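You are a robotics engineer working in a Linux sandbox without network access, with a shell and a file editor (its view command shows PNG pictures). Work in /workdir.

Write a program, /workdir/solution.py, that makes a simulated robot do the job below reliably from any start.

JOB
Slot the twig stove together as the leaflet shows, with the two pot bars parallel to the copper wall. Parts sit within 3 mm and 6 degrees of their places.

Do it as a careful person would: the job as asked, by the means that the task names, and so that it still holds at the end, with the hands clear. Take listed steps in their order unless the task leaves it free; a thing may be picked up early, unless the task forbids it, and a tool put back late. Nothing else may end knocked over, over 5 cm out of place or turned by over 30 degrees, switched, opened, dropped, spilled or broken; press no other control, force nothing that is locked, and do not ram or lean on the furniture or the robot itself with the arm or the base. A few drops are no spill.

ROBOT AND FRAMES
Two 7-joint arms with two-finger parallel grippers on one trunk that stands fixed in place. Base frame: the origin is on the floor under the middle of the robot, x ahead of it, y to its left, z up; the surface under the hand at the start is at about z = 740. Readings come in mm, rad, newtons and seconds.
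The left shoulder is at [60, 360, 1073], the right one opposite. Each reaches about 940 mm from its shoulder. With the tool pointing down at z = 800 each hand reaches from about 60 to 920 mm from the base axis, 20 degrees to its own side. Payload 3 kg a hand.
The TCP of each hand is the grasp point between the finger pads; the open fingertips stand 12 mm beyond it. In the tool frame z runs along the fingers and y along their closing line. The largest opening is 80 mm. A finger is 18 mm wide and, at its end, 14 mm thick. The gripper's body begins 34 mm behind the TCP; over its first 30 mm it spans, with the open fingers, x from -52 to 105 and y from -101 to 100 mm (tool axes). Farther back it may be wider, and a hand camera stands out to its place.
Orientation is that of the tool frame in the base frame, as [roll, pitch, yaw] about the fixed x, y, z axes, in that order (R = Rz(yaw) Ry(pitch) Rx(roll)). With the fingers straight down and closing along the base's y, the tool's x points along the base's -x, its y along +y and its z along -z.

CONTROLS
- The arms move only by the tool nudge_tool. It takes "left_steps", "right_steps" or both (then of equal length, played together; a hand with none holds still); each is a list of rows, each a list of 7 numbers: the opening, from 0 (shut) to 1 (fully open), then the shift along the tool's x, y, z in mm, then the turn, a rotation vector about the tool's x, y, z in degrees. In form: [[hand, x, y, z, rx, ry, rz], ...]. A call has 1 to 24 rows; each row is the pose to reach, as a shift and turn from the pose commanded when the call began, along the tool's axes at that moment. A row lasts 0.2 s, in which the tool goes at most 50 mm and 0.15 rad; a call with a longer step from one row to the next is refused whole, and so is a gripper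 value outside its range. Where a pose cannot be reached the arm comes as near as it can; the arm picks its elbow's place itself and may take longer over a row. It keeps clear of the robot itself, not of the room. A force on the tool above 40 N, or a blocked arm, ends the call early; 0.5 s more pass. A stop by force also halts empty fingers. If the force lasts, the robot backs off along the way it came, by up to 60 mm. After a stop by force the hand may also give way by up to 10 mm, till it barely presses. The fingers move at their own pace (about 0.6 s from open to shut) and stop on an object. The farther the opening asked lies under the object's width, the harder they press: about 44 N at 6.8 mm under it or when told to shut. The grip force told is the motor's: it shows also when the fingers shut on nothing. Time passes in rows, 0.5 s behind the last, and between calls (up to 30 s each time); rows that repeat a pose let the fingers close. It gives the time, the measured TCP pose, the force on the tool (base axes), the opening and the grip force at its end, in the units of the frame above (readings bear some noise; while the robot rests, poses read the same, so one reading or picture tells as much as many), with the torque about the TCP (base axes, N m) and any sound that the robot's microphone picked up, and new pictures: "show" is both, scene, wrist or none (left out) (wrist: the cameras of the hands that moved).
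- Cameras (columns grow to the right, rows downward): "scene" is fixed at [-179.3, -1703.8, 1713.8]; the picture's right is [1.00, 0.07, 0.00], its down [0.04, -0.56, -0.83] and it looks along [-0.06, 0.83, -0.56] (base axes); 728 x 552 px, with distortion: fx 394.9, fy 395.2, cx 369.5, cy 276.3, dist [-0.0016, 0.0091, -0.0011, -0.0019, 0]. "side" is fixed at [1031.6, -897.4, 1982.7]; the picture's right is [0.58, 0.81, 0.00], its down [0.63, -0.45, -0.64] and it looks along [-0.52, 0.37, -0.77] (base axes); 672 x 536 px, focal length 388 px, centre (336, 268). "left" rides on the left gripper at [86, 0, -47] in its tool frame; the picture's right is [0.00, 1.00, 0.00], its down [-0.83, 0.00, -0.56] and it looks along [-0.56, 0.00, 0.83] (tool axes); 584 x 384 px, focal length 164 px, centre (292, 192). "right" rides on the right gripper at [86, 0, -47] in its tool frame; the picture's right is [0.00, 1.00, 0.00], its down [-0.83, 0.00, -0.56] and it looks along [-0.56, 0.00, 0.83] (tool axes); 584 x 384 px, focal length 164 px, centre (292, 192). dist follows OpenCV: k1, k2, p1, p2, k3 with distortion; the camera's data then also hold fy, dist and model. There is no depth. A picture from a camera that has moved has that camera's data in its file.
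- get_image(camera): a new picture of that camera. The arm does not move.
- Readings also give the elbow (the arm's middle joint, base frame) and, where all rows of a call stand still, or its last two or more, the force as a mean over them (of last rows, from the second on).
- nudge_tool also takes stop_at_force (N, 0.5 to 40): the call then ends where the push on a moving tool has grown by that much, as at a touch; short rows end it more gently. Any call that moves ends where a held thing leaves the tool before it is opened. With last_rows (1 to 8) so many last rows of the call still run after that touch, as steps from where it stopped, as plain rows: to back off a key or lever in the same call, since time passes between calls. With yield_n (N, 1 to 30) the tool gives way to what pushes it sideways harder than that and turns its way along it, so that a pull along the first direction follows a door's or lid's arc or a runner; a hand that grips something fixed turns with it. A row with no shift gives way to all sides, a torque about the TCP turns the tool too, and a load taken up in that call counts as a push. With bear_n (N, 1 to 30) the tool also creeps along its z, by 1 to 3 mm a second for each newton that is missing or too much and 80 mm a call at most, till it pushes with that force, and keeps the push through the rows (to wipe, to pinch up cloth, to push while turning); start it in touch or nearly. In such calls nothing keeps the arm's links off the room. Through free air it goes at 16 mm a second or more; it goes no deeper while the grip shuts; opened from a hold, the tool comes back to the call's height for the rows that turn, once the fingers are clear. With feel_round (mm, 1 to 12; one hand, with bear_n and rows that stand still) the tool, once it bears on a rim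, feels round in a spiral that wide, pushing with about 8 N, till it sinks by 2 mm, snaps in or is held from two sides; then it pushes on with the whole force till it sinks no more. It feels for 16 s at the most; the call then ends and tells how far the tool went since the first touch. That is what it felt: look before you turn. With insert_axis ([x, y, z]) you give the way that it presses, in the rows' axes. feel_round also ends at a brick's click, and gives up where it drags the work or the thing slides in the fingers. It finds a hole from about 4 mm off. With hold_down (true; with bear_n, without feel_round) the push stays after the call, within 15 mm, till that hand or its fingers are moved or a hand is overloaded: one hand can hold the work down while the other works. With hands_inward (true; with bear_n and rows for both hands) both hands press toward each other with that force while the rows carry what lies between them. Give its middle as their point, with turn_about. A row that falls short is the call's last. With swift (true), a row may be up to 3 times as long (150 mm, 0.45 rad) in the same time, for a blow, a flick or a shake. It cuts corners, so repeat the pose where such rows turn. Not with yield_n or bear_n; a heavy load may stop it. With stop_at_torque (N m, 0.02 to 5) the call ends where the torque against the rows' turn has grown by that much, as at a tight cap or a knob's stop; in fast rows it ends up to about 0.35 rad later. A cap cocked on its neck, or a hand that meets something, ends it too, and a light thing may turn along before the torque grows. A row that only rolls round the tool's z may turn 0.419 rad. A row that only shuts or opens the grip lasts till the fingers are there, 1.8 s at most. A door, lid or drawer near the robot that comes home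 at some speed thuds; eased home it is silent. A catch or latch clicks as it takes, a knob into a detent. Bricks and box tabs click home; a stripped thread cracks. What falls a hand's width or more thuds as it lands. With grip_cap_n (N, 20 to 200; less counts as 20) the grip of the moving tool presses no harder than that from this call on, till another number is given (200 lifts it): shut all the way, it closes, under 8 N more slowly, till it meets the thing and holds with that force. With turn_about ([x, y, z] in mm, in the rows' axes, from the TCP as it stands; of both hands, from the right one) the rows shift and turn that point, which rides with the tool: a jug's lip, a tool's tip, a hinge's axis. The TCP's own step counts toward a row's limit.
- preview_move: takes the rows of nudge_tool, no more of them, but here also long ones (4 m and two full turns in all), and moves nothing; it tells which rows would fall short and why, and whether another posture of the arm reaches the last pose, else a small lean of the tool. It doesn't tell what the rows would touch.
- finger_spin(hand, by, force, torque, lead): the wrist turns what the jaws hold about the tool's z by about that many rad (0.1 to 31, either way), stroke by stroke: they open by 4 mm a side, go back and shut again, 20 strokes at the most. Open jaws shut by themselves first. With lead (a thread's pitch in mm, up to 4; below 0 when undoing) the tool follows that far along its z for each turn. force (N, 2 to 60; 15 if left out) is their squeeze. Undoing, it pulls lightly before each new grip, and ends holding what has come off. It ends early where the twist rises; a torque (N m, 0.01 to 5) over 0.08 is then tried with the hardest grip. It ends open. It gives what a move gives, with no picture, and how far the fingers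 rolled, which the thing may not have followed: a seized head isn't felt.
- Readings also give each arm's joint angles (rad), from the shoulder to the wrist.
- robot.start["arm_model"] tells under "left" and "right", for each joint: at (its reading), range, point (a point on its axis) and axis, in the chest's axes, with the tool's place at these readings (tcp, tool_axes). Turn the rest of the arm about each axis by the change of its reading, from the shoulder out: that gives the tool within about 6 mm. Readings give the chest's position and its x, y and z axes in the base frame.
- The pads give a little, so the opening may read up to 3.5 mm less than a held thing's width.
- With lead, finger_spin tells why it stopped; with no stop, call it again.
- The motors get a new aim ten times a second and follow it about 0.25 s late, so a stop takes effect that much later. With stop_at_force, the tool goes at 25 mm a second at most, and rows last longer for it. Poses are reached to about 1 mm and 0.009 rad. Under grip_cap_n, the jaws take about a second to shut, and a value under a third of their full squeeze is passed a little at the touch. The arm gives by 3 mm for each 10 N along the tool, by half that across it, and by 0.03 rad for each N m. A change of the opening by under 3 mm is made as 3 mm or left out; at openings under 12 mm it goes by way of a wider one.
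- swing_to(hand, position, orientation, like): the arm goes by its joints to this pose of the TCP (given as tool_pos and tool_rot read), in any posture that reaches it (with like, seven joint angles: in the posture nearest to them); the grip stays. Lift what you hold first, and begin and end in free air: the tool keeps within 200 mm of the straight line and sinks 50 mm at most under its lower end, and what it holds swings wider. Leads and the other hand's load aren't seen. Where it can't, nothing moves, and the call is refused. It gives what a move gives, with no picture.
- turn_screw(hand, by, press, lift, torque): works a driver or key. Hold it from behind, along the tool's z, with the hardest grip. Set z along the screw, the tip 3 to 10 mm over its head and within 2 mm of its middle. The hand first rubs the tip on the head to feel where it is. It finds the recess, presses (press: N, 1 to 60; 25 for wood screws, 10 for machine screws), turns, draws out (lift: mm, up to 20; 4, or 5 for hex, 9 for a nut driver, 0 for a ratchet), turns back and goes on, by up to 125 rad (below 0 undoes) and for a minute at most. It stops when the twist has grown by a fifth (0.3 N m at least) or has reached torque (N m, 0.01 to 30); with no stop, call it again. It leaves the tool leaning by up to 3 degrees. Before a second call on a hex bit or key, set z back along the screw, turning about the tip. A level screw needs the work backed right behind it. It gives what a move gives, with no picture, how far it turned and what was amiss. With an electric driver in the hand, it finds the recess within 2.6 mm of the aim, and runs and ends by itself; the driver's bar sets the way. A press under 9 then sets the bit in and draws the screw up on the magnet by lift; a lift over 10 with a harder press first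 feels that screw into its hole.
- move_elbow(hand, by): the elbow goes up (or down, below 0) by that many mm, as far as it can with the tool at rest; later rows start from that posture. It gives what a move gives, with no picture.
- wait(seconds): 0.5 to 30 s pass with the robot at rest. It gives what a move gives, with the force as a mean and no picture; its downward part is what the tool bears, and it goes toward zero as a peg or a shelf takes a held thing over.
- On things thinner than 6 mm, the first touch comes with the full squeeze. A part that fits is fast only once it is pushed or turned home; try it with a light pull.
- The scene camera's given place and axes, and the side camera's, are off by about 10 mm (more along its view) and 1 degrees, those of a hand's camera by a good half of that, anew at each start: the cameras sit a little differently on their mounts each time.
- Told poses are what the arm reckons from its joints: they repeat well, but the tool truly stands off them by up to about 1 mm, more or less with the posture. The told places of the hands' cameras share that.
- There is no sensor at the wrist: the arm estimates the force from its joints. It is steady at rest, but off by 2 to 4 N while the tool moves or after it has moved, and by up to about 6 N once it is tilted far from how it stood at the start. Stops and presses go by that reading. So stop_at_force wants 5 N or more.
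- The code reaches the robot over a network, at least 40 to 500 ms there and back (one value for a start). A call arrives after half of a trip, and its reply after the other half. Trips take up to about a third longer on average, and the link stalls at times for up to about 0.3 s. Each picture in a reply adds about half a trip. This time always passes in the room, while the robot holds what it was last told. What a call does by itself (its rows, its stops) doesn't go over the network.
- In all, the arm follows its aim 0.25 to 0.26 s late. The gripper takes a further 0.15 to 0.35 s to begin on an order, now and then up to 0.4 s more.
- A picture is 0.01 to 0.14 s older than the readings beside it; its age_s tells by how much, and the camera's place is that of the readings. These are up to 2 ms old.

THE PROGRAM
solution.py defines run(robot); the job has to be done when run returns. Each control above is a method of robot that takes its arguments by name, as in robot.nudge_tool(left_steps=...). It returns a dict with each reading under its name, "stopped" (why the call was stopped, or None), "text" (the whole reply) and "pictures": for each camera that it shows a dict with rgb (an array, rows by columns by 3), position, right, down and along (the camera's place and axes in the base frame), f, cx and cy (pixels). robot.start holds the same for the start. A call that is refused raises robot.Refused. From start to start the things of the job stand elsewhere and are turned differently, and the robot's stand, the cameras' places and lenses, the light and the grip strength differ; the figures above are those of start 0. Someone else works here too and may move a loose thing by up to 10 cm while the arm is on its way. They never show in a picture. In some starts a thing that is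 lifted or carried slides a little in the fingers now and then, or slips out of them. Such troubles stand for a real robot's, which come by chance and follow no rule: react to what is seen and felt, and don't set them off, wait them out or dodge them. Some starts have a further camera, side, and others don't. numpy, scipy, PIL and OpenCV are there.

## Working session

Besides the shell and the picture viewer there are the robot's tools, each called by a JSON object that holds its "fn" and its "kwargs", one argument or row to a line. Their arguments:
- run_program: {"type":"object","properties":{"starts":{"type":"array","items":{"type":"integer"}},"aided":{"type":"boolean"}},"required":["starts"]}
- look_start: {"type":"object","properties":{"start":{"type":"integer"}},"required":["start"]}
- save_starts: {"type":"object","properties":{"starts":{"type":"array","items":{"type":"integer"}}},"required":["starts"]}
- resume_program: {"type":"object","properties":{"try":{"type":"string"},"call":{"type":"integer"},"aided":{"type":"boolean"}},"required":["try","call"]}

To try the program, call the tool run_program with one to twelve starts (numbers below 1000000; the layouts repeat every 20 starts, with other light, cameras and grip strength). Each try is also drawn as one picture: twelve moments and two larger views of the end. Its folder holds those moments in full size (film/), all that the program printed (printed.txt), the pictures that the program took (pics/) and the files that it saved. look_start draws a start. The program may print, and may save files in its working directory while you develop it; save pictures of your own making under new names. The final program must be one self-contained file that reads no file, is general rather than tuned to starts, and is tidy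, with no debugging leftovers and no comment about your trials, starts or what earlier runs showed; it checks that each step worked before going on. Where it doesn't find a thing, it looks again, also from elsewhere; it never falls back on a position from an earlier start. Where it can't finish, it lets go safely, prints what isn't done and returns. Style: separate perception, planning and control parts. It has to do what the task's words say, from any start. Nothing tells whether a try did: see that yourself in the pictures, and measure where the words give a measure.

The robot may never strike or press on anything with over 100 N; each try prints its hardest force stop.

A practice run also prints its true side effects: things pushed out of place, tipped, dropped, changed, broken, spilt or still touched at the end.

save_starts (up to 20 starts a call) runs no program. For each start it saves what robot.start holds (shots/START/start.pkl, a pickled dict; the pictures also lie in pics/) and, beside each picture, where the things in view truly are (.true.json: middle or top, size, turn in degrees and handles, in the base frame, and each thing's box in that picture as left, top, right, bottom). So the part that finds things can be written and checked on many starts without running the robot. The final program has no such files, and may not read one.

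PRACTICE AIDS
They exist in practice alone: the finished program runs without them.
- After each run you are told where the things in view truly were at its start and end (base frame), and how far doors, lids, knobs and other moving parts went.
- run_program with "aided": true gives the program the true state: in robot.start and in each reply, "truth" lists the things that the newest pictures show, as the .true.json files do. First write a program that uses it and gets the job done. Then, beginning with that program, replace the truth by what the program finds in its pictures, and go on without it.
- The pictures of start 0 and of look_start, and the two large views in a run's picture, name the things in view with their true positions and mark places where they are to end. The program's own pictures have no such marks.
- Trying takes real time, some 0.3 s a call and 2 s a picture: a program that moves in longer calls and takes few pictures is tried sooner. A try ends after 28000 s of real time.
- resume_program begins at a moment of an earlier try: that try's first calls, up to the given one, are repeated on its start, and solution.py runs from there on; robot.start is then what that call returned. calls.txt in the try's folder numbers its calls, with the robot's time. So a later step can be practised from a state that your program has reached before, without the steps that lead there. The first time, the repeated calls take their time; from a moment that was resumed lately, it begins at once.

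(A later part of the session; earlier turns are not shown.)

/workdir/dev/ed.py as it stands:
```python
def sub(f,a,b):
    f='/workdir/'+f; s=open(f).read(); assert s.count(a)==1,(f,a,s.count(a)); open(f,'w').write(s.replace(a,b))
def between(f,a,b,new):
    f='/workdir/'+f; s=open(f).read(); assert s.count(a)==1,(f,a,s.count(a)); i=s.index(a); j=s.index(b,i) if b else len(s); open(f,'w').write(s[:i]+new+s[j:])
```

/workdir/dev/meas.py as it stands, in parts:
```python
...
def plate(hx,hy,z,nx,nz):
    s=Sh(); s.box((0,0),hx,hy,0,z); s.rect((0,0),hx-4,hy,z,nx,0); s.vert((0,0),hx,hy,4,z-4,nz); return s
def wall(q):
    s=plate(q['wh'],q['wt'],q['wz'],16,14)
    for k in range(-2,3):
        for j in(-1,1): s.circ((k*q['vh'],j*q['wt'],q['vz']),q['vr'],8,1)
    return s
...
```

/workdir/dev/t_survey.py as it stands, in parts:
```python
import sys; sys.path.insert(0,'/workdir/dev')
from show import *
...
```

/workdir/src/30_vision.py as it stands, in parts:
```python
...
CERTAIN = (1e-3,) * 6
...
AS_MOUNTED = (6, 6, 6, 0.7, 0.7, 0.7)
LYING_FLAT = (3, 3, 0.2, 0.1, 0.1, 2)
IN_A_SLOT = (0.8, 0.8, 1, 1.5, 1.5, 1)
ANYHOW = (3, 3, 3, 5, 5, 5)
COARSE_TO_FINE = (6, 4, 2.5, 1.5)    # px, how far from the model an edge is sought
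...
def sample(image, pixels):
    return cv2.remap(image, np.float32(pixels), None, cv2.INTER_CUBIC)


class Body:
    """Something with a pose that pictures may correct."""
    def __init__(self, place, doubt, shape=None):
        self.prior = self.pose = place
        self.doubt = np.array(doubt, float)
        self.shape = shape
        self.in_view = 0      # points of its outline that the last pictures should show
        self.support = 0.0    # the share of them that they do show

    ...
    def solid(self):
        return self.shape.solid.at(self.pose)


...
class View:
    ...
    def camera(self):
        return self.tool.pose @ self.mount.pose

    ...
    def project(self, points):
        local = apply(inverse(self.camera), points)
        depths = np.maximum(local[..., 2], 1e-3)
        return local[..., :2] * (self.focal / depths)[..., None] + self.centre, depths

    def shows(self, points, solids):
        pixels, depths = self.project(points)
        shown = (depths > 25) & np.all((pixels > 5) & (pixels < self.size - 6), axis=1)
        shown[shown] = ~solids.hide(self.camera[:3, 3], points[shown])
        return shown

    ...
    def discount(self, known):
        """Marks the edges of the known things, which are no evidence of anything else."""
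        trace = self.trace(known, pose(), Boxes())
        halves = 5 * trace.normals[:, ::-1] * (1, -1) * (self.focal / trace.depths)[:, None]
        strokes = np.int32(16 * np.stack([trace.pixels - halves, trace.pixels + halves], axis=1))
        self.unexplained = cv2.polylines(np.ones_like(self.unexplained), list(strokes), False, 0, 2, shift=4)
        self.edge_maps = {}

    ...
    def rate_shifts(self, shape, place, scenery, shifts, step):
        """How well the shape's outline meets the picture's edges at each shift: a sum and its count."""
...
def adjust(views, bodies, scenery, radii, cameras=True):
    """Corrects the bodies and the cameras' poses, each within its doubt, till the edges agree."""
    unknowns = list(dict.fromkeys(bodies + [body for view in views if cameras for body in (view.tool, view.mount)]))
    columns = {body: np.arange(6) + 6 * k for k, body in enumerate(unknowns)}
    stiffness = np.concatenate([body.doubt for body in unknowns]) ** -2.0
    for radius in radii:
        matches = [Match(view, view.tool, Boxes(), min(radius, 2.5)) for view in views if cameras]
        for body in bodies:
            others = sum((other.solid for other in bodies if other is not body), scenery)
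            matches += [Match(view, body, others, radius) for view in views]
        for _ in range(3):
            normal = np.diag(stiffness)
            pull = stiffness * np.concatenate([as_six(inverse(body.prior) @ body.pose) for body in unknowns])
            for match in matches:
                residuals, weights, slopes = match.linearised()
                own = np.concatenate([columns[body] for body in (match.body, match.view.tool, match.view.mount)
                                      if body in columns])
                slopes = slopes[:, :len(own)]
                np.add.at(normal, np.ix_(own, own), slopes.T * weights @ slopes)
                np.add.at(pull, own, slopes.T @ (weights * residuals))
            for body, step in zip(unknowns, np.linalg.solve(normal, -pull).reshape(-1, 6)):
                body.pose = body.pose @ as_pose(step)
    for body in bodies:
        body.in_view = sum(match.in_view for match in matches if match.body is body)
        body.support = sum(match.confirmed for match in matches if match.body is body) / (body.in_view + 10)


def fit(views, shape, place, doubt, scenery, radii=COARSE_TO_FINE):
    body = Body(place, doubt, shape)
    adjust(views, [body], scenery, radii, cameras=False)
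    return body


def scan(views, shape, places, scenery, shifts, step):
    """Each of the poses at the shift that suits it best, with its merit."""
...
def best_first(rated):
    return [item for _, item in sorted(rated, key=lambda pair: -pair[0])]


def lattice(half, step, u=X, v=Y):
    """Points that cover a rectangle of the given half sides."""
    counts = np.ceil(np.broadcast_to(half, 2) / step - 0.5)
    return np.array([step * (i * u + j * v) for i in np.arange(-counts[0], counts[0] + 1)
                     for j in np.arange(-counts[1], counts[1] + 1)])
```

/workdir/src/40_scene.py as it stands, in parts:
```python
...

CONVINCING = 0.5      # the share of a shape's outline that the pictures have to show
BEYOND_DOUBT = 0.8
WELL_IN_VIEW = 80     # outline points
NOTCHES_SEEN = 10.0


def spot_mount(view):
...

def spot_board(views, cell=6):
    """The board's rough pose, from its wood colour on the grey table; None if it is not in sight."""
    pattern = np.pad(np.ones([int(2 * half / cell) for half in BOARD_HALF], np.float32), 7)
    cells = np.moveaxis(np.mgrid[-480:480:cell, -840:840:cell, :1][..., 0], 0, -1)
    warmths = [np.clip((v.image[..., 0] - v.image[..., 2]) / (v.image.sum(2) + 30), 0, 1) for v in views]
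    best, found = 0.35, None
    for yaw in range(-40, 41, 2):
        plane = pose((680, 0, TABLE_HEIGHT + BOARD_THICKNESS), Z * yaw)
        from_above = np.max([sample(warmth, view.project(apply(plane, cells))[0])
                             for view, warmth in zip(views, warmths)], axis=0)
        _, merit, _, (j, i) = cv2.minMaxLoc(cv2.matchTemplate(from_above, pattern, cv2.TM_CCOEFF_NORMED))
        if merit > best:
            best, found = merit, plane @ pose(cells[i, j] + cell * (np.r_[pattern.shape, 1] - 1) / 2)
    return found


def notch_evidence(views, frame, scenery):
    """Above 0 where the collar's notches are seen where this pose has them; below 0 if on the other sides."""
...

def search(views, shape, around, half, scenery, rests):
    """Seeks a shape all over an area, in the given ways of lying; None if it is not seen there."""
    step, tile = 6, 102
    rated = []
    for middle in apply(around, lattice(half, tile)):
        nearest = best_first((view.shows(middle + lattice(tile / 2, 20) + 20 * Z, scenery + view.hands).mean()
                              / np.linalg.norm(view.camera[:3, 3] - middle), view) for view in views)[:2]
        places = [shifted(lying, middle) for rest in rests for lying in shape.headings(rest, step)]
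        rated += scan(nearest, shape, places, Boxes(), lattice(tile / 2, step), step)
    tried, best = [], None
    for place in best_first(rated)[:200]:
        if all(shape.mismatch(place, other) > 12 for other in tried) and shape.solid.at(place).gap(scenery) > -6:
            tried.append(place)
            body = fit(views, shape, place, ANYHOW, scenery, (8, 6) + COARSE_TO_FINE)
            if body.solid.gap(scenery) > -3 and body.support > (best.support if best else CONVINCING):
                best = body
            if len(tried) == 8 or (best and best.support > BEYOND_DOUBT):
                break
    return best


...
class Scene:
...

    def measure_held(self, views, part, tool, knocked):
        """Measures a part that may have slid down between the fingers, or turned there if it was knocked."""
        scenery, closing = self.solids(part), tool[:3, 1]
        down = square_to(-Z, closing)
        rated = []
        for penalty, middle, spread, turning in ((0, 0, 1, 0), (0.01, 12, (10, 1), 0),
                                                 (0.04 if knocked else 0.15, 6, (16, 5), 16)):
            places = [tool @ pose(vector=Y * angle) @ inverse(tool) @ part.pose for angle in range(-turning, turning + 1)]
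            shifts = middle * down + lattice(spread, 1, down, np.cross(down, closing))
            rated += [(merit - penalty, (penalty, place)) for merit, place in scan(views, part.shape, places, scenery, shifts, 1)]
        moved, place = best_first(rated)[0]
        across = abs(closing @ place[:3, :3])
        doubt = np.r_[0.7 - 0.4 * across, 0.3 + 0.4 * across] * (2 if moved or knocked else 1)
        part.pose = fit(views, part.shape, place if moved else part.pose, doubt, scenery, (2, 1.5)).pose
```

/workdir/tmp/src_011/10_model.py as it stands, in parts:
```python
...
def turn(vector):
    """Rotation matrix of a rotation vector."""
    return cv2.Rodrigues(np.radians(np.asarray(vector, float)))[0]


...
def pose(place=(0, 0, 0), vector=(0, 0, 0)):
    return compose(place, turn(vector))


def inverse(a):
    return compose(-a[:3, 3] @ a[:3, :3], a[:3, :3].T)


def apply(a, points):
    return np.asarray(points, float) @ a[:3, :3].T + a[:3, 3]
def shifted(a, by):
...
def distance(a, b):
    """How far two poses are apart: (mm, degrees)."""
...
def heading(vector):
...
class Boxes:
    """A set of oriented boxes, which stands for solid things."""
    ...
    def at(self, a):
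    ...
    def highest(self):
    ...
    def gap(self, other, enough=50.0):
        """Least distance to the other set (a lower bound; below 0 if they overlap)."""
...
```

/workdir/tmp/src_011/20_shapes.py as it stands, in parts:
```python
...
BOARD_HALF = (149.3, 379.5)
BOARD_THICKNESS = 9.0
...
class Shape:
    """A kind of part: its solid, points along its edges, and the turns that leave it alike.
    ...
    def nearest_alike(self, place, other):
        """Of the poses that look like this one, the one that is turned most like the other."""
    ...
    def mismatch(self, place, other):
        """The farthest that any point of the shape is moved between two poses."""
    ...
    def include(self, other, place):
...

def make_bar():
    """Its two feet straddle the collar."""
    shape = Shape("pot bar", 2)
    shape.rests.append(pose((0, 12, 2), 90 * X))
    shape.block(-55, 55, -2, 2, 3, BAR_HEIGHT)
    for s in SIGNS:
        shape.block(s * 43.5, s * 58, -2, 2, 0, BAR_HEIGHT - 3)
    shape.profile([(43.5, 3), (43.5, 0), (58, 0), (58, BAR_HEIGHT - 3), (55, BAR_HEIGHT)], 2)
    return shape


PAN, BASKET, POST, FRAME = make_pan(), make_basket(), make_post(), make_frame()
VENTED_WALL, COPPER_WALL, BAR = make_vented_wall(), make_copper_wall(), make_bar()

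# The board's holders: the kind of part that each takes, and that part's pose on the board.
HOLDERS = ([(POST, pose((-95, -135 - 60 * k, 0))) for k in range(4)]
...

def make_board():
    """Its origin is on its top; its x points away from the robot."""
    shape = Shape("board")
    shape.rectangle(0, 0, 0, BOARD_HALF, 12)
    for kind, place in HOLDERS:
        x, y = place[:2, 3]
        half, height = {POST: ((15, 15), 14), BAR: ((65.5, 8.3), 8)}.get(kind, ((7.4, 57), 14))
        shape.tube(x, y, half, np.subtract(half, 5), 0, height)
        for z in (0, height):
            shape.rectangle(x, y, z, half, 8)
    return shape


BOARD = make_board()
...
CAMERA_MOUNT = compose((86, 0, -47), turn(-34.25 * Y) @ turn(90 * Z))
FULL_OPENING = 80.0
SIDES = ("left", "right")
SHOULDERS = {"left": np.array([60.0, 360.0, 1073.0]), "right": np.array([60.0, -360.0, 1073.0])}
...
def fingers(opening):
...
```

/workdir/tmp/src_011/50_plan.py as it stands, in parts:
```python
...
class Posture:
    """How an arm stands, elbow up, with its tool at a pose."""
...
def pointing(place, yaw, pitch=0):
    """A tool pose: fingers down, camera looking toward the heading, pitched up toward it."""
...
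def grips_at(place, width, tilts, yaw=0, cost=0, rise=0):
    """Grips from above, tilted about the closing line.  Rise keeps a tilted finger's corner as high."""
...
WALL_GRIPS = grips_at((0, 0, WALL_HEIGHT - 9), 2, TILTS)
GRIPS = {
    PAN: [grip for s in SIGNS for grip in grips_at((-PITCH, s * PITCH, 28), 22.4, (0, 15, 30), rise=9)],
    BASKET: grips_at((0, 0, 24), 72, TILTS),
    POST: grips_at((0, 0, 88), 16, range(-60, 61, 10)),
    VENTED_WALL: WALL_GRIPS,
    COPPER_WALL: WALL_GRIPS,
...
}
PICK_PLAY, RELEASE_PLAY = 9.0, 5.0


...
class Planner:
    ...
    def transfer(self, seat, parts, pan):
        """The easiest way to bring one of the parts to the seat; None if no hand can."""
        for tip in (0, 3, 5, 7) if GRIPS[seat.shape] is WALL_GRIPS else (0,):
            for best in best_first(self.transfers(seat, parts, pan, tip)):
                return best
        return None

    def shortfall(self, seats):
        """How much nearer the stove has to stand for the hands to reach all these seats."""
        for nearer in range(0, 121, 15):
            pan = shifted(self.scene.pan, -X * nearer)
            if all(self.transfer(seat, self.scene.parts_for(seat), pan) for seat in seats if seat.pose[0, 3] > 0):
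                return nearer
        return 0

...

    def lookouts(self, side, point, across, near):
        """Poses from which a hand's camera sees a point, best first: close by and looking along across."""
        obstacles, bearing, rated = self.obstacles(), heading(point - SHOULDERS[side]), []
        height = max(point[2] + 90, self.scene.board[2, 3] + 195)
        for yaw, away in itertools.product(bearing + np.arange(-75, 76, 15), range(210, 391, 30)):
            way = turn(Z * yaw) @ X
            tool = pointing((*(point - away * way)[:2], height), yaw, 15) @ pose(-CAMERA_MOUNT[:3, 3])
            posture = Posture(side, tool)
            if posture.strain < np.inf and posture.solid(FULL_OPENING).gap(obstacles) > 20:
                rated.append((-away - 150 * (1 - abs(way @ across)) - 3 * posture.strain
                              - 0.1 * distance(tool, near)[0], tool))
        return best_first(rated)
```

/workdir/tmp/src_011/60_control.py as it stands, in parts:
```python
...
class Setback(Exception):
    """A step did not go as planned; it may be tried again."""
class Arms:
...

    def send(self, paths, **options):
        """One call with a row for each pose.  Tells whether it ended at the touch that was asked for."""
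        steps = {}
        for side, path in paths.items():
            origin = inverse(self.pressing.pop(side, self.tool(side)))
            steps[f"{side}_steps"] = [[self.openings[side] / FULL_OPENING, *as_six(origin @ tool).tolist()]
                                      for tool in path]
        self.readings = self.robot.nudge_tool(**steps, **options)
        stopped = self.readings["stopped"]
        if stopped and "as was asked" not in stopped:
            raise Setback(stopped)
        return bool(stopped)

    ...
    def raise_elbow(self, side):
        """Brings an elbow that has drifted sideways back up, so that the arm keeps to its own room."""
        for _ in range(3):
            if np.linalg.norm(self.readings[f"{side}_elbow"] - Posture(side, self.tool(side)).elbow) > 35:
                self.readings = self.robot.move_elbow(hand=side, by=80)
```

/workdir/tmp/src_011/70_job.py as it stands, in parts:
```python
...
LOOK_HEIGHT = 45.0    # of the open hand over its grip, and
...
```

```bash
cd /workdir; cat > tmp/e.py <<'EOF'
import sys; sys.path.insert(0,'/workdir/dev')
from ed import *
f='src/20_shapes.py'
between(f,"# The board's holders","def make_board",'''WALLS = (VENTED_WALL, COPPER_WALL)

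# The board's holders: the kinds of part that each takes, and that part's pose on the board.
HOLDERS = ([((POST,), pose((-95, -135 - 60 * k, 0))) for k in range(4)]
           + [(WALLS, pose((-90 + 65 * k, 280, 0), -90 * Z)) for k in range(4)]
           + [((BAR,), pose((50, -285 - 55 * k, 0))) for k in range(2)])


''')
sub(f,'''make_bar()

WALLS''','''make_bar()
WALLS''')
sub(f,"for kind, place in HOLDERS:","for kinds, place in HOLDERS:")
sub(f,".get(kind, (",".get(kinds[0], (")

f='src/30_vision.py'
sub(f,"(body.in_view + 10)","(body.in_view + 6)")
sub(f,'''        self.in_view = 0      # points of its outline that the last pictures should show
        self.support = 0.0    # the share of them that they do show''','''        self.in_view = 0.0    # points of its outline that the last pictures should show; far ones count less
        self.support = 0.0    # the share of them that they do show''')
sub(f,'''def lattice(half, step, u=X, v=Y):
    """Points that cover a rectangle of the given half sides."""
    counts = np.ceil(np.broadcast_to(half, 2) / step - 0.5)
    return np.array([step * (i * u + j * v) for i in np.arange(-counts[0], counts[0] + 1)
                     for j in np.arange(-counts[1], counts[1] + 1)])
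''','''def lattice(half, step, u=X, v=Y, levels=(0,)):
    """Points that cover a rectangle of the given half sides, at each of some levels over its plane."""
    counts = np.ceil(np.broadcast_to(half, 2) / step - 0.5)
    ticks = [step * np.arange(-count, count + 1) for count in counts]
    return np.array(list(itertools.product(*ticks, levels))) @ np.array([u, v, np.cross(u, v)])
''')

f='src/40_scene.py'
between(f,"CONVINCING = 0.5 ","def spot_board",'''# Shares of a shape's outline that the pictures show.
MISSING, CONVINCING, BEYOND_DOUBT = 0.38, 0.5, 0.75
WELL_IN_VIEW = 45    # outline points
NOTCHES_SEEN = 10.0
LANDING_LEVELS = (-BOARD_THICKNESS, 0, 7, 14)    # over the board: the table, the board, the pan and the holders


def spot_mount(view):
    """Corrects a camera's place on its hand by where it sees the open fingers."""
    shifts = lattice(15, 1.5, *view.camera[:3, :2].T, levels=range(-24, 25, 2))
    sums, _ = view.rate_shifts(view.tool.shape, view.tool.pose, Boxes(), shifts, 1.5)
    view.mount.pose = shifted(view.mount.pose, -shifts[sums.argmax()] @ view.tool.pose[:3, :3])


''')
between(f,"def search(","    def measure_held",'''def redness(views, wall, scenery):
    """How much redder than green a wall's face is."""
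    spots = apply(wall, list(itertools.product((-38, 38), (-1.5, 1.5), (30, 45, 58))))
    colours = np.concatenate([sample(view.image, view.project(spots)[0][None])[0][view.shows(spots, scenery)]
                              for view in views] + [np.zeros((1, 3))])
    return np.median((colours[:, 0] - colours[:, 1]) / (colours.sum(1) + 30))


def sightings(views, shape, rests, around, half, scenery, levels=(0,)):
    """Seeks a shape all over an area, in the given ways of lying.  Gives the likeliest few, fitted."""
    step, tile = 6, 102
    shifts, rated, tried = lattice(tile / 2, step, levels=levels), [], []
    for middle in apply(around, lattice(half, tile)):
        nearest = best_first((view.shows(middle + lattice(tile / 2, 20) + 20 * Z, scenery + view.hands).mean()
                              / np.linalg.norm(view.camera[:3, 3] - middle), view) for view in views)[:2]
        places = [shifted(lying, middle) for rest in rests for lying in shape.headings(rest, step)]
        rated += scan(nearest, shape, places, Boxes(), shifts, step)
    for place in best_first(rated)[:200]:
        if (len(tried) < 8 and all(shape.mismatch(place, other) > 12 for other in tried)
                and shape.solid.at(place).gap(scenery) > -8):
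            tried.append(place)
            body = fit(views, shape, place, ANYHOW, scenery, (8, 6) + COARSE_TO_FINE)
            if body.solid.gap(scenery) > -3:
                yield body


def sightings_at_seat(views, seat, pan, scenery):
    """A part that is home in its seat, or has stuck on its way there."""
    yield fit(views, seat.shape, pan @ seat.pose, IN_A_SLOT, scenery)
    shifts = lattice(16, 2, levels=np.arange(0, seat.depth + 6, 2))
    for _, place in scan(views, seat.shape, [pan @ seat.pose], scenery, shifts, 2):
        yield fit(views, seat.shape, place, ANYHOW, scenery)


def most_convincing(bodies):
    """The body that the pictures bear out best; None if they bear out none."""
    best = None
    for body in bodies:
        if body.support > BEYOND_DOUBT:
            return body
        if body.support > (best.support if best else CONVINCING):
            best = body
    return best


@dataclass(eq=False)
class Part:
    shape: Shape
    pose: np.ndarray    # where it was last seen or let go


def parts_in_holders(board):
    return [Part(kinds[0], board @ place) for kinds, place in HOLDERS]


class Scene:
    """What the hand cameras have found out about the board, the stove and the loose parts."""

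    def __init__(self):
        self.mounts = {side: Body(CAMERA_MOUNT, AS_MOUNTED) for side in SIDES}
        self.board = self.pan = None
        self.loose = []
        self.filled = []

    @property
    def stove(self):
        shape = Shape("stove", 4)
        shape.include(PAN, pose())
        for seat in self.filled:
            shape.include(seat.shape, seat.pose)
        return shape

    def open_among(self, seats):
        return [seat for seat in seats if seat not in self.filled]

    def parts_for(self, seat):
        return [part for part in self.loose if part.shape is seat.shape]

    def loose_solids(self, without=None):
        return sum((part.shape.solid.at(part.pose) for part in self.loose if part is not without), Boxes())

    def solids(self, without=None):
        return BOARD.solid.at(self.board) + self.stove.solid.at(self.pan) + self.loose_solids(without)

    def on_board(self, place):
        return pose((*place[:2, 3], self.board[2, 3]), Z * heading(place[:3, 0]))

    def survey(self, views):
        """Finds the whole kit and calibrates the cameras on it.  Tells whether that worked."""
        headings = [self.board @ pose(vector=Z * yaw) for yaw in range(-4, 5)]
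        rough = best_first(scan(views, BOARD, headings, Boxes(), lattice(24, 3), 6))[0]
        board = Body(rough, (5, 5, 0.5, 0.05, 0.05, 1), BOARD)
        self.loose = parts_in_holders(board.pose)
        adjust(views, [board], self.loose_solids(), COARSE_TO_FINE)
        bodies = [board]
        for shape in (PAN, FRAME, BASKET):
            scenery = sum((body.solid for body in bodies), self.loose_solids())
            found = most_convincing(sightings(views, shape, shape.upright_rests, board.pose, WHOLE_BOARD, scenery))
            if board.support < CONVINCING or not found:
                return False
            bodies.append(Body(shape.nearest_alike(found.pose, board.pose), ANYHOW, shape))
        adjust(views, bodies, self.loose_solids(), (8,) + COARSE_TO_FINE)
        if any(distance(view.tool.pose, view.tool.prior)[0] > 2.5 for view in views):
            return False
        self.mounts = {side: Body(mount.pose, CERTAIN) for side, mount in self.mounts.items()}
        self.board = board.pose
        self.pan = self.on_board(bodies[1].pose)
        self.loose = [Part(body.shape, body.pose) for body in bodies[2:]] + parts_in_holders(board.pose)
        self.turn_by_notches(views, self.loose[0])
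        walls = [part for part in self.loose if part.shape in WALLS]
        max(walls, key=lambda wall: redness(views, wall.pose, self.solids())).shape = COPPER_WALL
        return True

    def turn_by_notches(self, views, part):
        if part.shape is FRAME and notch_evidence(views, part.pose, self.solids(part)) < -NOTCHES_SEEN:
            part.pose = part.pose @ pose(vector=90 * Z)

    def take_bearings(self, views):
        """Corrects the views' poses by the board and the stove.  Tells whether the stove is where it was."""
        stove = Body(self.pan, LYING_FLAT, self.stove)
        adjust(views, [Body(self.board, CERTAIN, BOARD), stove], self.loose_solids(), COARSE_TO_FINE[1:])
        if stove.support > CONVINCING and stove.in_view > WELL_IN_VIEW:
            self.pan = self.on_board(stove.pose)
        return stove.support > MISSING or stove.in_view <= WELL_IN_VIEW

    def find_stove(self, views):
        stove = self.stove
        found = most_convincing(sightings(views, stove, stove.rests, self.pan, NEARBY, BOARD.solid.at(self.board)))
        if found:
            self.pan = self.on_board(stove.nearest_alike(found.pose, self.pan))

    def single_out(self, views, part):
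        """Discounts the edges of all else in the views, and gives all else as solids."""
        rest = Shape("all else")
        rest.include(BOARD, self.board)
        rest.include(self.stove, self.pan)
        for other in self.loose:
            if other is not part:
                rest.include(other.shape, other.pose)
        for view in views:
            view.discount(rest)
        return rest.solid

    def accept(self, views, part, body):
        if body:
            part.pose = body.pose
            self.turn_by_notches(views, part)
        return bool(body)

    def examine(self, views, part):
        doubt = ANYHOW if part.shape in (BASKET, FRAME) else IN_A_SLOT
        return fit(views, part.shape, part.pose, doubt, self.single_out(views, part))

    def confirm(self, views, part):
        """Measures a part where it is expected.  Tells whether it is there."""
        return self.accept(views, part, most_convincing([self.examine(views, part)]))

    def find(self, views, part, seats, around, half):
        """Seeks a part in the seats, in the holders, upright and fallen over.  Tells whether it was found."""
        shape, scenery, area = part.shape, self.single_out(views, part), (self.on_board(around), half)
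        return self.accept(views, part, most_convincing(itertools.chain(
            *(sightings_at_seat(views, seat, self.pan, scenery) for seat in seats),
            (fit(views, shape, self.board @ place, IN_A_SLOT, scenery) for kinds, place in HOLDERS if shape in kinds),
            *(sightings(views, shape, rests, *area, scenery, LANDING_LEVELS)
              for rests in (shape.upright_rests, shape.rests[1:])))))

    def count_if_seated(self, part, seats):
        """Counts a part to the stove if it was seen in one of the seats.  Tells whether it was."""
        middle = pose(Z * part.shape.solid.highest() / 2)
        for seat in seats:
            place = self.pan @ seat.pose
            off, turned = distance(part.shape.nearest_alike(part.pose, place) @ middle, place @ middle)
            if off < 2.5 and (turned < 4 or part.shape is BASKET and part.pose[2, 2] > 0.997):
                self.loose.remove(part)
                self.filled.append(seat)
                return True
        return False

    def dislodged(self, views, seats):
        """A part that has plainly left one of these seats again, and now counts as loose; else None."""
        for seat in seats:
            part = Part(seat.shape, self.pan @ seat.pose)
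            self.filled.remove(seat)
            body = self.examine(views, part)
            if body.support < MISSING and body.in_view > WELL_IN_VIEW:
                self.loose.append(part)
                return part
            self.filled.append(seat)
        return None

''')
sub(f,"NOTCHES_SEEN = 10.0\n","NOTCHES_SEEN = 10.0\nNEARBY, WHOLE_BOARD = 150, np.add(BOARD_HALF, 40)    # half sides of the areas that are searched\n")
between(f,"            places = [tool @ pose(vector=Y","        moved, place",'''            places = [tool @ pose(vector=Y * angle) @ in_hand for angle in range(-turning, turning + 1)]
            shifts = middle * down + lattice(spread, 1, down, np.cross(down, closing))
            rated += [(merit - penalty, (penalty, place))
                      for merit, place in scan(views, part.shape, places, scenery, shifts, 1)]
''')
sub(f,"        scenery, closing = self.solids(part), tool[:3, 1]\n","        scenery, closing, in_hand = self.solids(part), tool[:3, 1], inverse(tool) @ part.pose\n")

f='src/50_plan.py'
sub(f,"    POST: grips_at((0, 0, 88), 16, range(-60, 61, 10)),\n","    POST: grips_at((0, 0, 88), 16, range(-60, 61, 10)) + grips_at((-8, 0, 82), 16, range(30, 71, 10), cost=60),\n")
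sub(f,"if GRIPS[seat.shape] is WALL_GRIPS else","if seat.shape in WALLS else")
sub(f,"for nearer in range(0, 121, 15):","for nearer in range(0, 46, 5):")
between(f,"    def lookouts(",None,'''    def viewpoint(self, transfer):
        """Where the open hand looks at a part before it grips: over it, and a little beside a thin plate."""
        over = shifted(transfer.grasp, Z * LOOK_HEIGHT)
        inward = over[:3, 1] * np.sign((SHOULDERS[transfer.side] - over[:3, 3]) @ over[:3, 1])
        for aside in (25, -25) if transfer.part.shape in (*WALLS, BAR) else ():
            posture = Posture(transfer.side, shifted(over, aside * inward))
            if posture.strain < np.inf and posture.solid(FULL_OPENING).gap(self.obstacles()) > 10:
                return posture.tool
        return over

    def lookouts(self, side, point, across, near, least):
        """Poses from which a hand's camera sees a point, best first: close by and looking along across."""
        obstacles, bearing, rated = self.obstacles(), heading(point - SHOULDERS[side]), []
        height = max(point[2] + 90, self.scene.board[2, 3] + 195)
        for yaw, away, higher in itertools.product(bearing + np.arange(-75, 76, 15), range(least, 391, 30), (0, 60)):
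            way = turn(Z * yaw) @ X
            tool = pointing((*(point - away * way)[:2], height + higher), yaw, 15) @ pose(-CAMERA_MOUNT[:3, 3])
            posture = Posture(side, tool)
            if posture.strain < np.inf and posture.solid(FULL_OPENING).gap(obstacles) > 20:
                rated.append((-away - 2 * higher - 150 * (1 - abs(way @ across)) - 3 * posture.strain
                              - 0.1 * distance(tool, near)[0], tool))
        return best_first(rated)

    def round_tour(self, side, point):
        """Poses from which a hand's camera sees a point from three sides."""
        bearing = heading(point - SHOULDERS[side])
        return [tool for yaw in (-60, 0, 60)
                for tool in self.lookouts(side, point, turn(Z * (bearing + yaw)) @ X, pose(point), 90)[:1]]


''')
sub(f,"PICK_PLAY, RELEASE_PLAY = 9.0, 5.0\n","PICK_PLAY, RELEASE_PLAY = 9.0, 5.0    # between an open finger and the part\nLOOK_HEIGHT = 45.0     # of the open hand over its grip, and\nHOVER_HEIGHT = 22.0    # of a carried part over its seat's mouth, when they are measured\n")

f='src/60_control.py'
sub(f,'''        self.readings = self.robot.nudge_tool(**steps, **options)
''','''        self.call(self.robot.nudge_tool, **steps, **options)
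''')
sub(f,"self.readings = self.robot.move_elbow(hand=side, by=80)","self.call(self.robot.move_elbow, hand=side, by=80)")
sub(f,'''    def send(self''','''    def call(self, control, **arguments):
        try:
            self.readings = control(**arguments)
        except self.robot.Refused as refusal:
            raise Setback(f"a move was refused ({refusal})") from refusal

    def send(self''')
EOF
python tmp/e.py; cat dev/t_plan.py | head -40; cat dev/t_survey.py
```

```text
from lib import *
def tpose(t):
    sh=NAMES[t['name']]; c=np.array(t['centre']); R=turn(Z*(t['yaw']+(90 if sh in(PAN,BOARD) else 0)))
    if sh is BASKET: R=turn(-Y*t['tilt'])
    T=compose(c-R[:,2]*t['size'][2]/2,R)
    if t['tilt']<3 and T[2,3]<752: T[2,3]=749
    return T
def sceneof(k):
    T=truthof(k); S=Scene(); S.board=pose([x for x in T if 'copper' in x['name']][0]['centre']-np.array([105,280,41])); S.pan=shifted(S.board,25*X)
    S.loose=[Part(NAMES[t['name']],tpose(t)) for t in T if NAMES.get(t['name']) in(BASKET,FRAME)]+parts_in_holders(S.board); return S
if __name__=='__main__':
  for k in map(int,sys.argv[1:]):
    S=sceneof(k); P=Planner(S); t0=time.time(); out=[]
    sv=[[Posture(s,T) for T in P.survey_poses(s,0)] for s in SIDES]
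    print(k,S.board[:2,3],'survey',[[round(min(p.strain,999)) for p in x] for x in sv],[round(a.solid(80).gap(b.solid(80),200)) for a,b in zip(*sv)],round(min(p.solid(80).gap(P.obstacles()) for x in sv for p in x)),end=' ')
    for seat in sum(leaflet_steps(),[]):
        t=P.transfer(seat,S.parts_for(seat),S.pan)
        if t: out.append(f"{t.side[0]}{t.grip.cost}"+(f"L{np.linalg.norm(t.lean):.0f}" if t.lean.any() else '')); S.loose.remove(t.part)
        else: out.append('NONE')
        S.filled.append(seat)
        if seat.shape is BASKET:
            n=P.shortfall(sum(leaflet_steps(),[])[1:])
            if n: g=P.stove_grip(n); out.append(f'pull{n}{g and (g[0],g[1].cost)}'); S.pan=shifted(S.pan,-X*n)
    print(*out,round(time.time()-t0))
import sys; sys.path.insert(0,'/workdir/dev')
from show import *
from multiprocessing import Pool
def one(d):
    s=Scene(); views=list(viewsof(L(d+'/v001.pkl'),s.mounts).values()); t=time.process_time()
    for v in views: spot_mount(v)
    m0=[m.pose for m in s.mounts.values()]
    s.board=spot_board(views); b0=s.board
    for n in range(2,6): views+=viewsof(L(d+f'/v{n:03d}.pkl'),s.mounts).values()
    ok=s.survey(views); t=time.process_time()-t
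    if ok: pickle.dump({k:m.pose for k,m in s.mounts.items()},open(d+'/mounts.pkl','wb'))
    sup=[np.mean([(lambda m:m.confirmed/m.in_view)(Match(v,v.tool,Boxes(),1.5)) for v in views[k::2]]) for k in (0,1)]
    return f"{d[14:]} {ok} t{t:.0f} spot {np.array([distance(a,m.pose)[0] for a,m in zip(m0,s.mounts.values())])} b0 {np.array(distance(b0,s.board))} board {as_six(s.board)[[0,1,5]]} pan {as_six(s.pan)[[0,1,5]] if ok else ''} pads {np.array(sup)} tools {max(distance(v.tool.pose,v.tool.prior)[0] for v in views):.1f}"
if __name__=='__main__':
    for l in Pool(2).imap(one,sorted(d for p in sys.argv[1:] for d in glob.glob('/workdir/runs/'+p))): print(l,flush=True)
```

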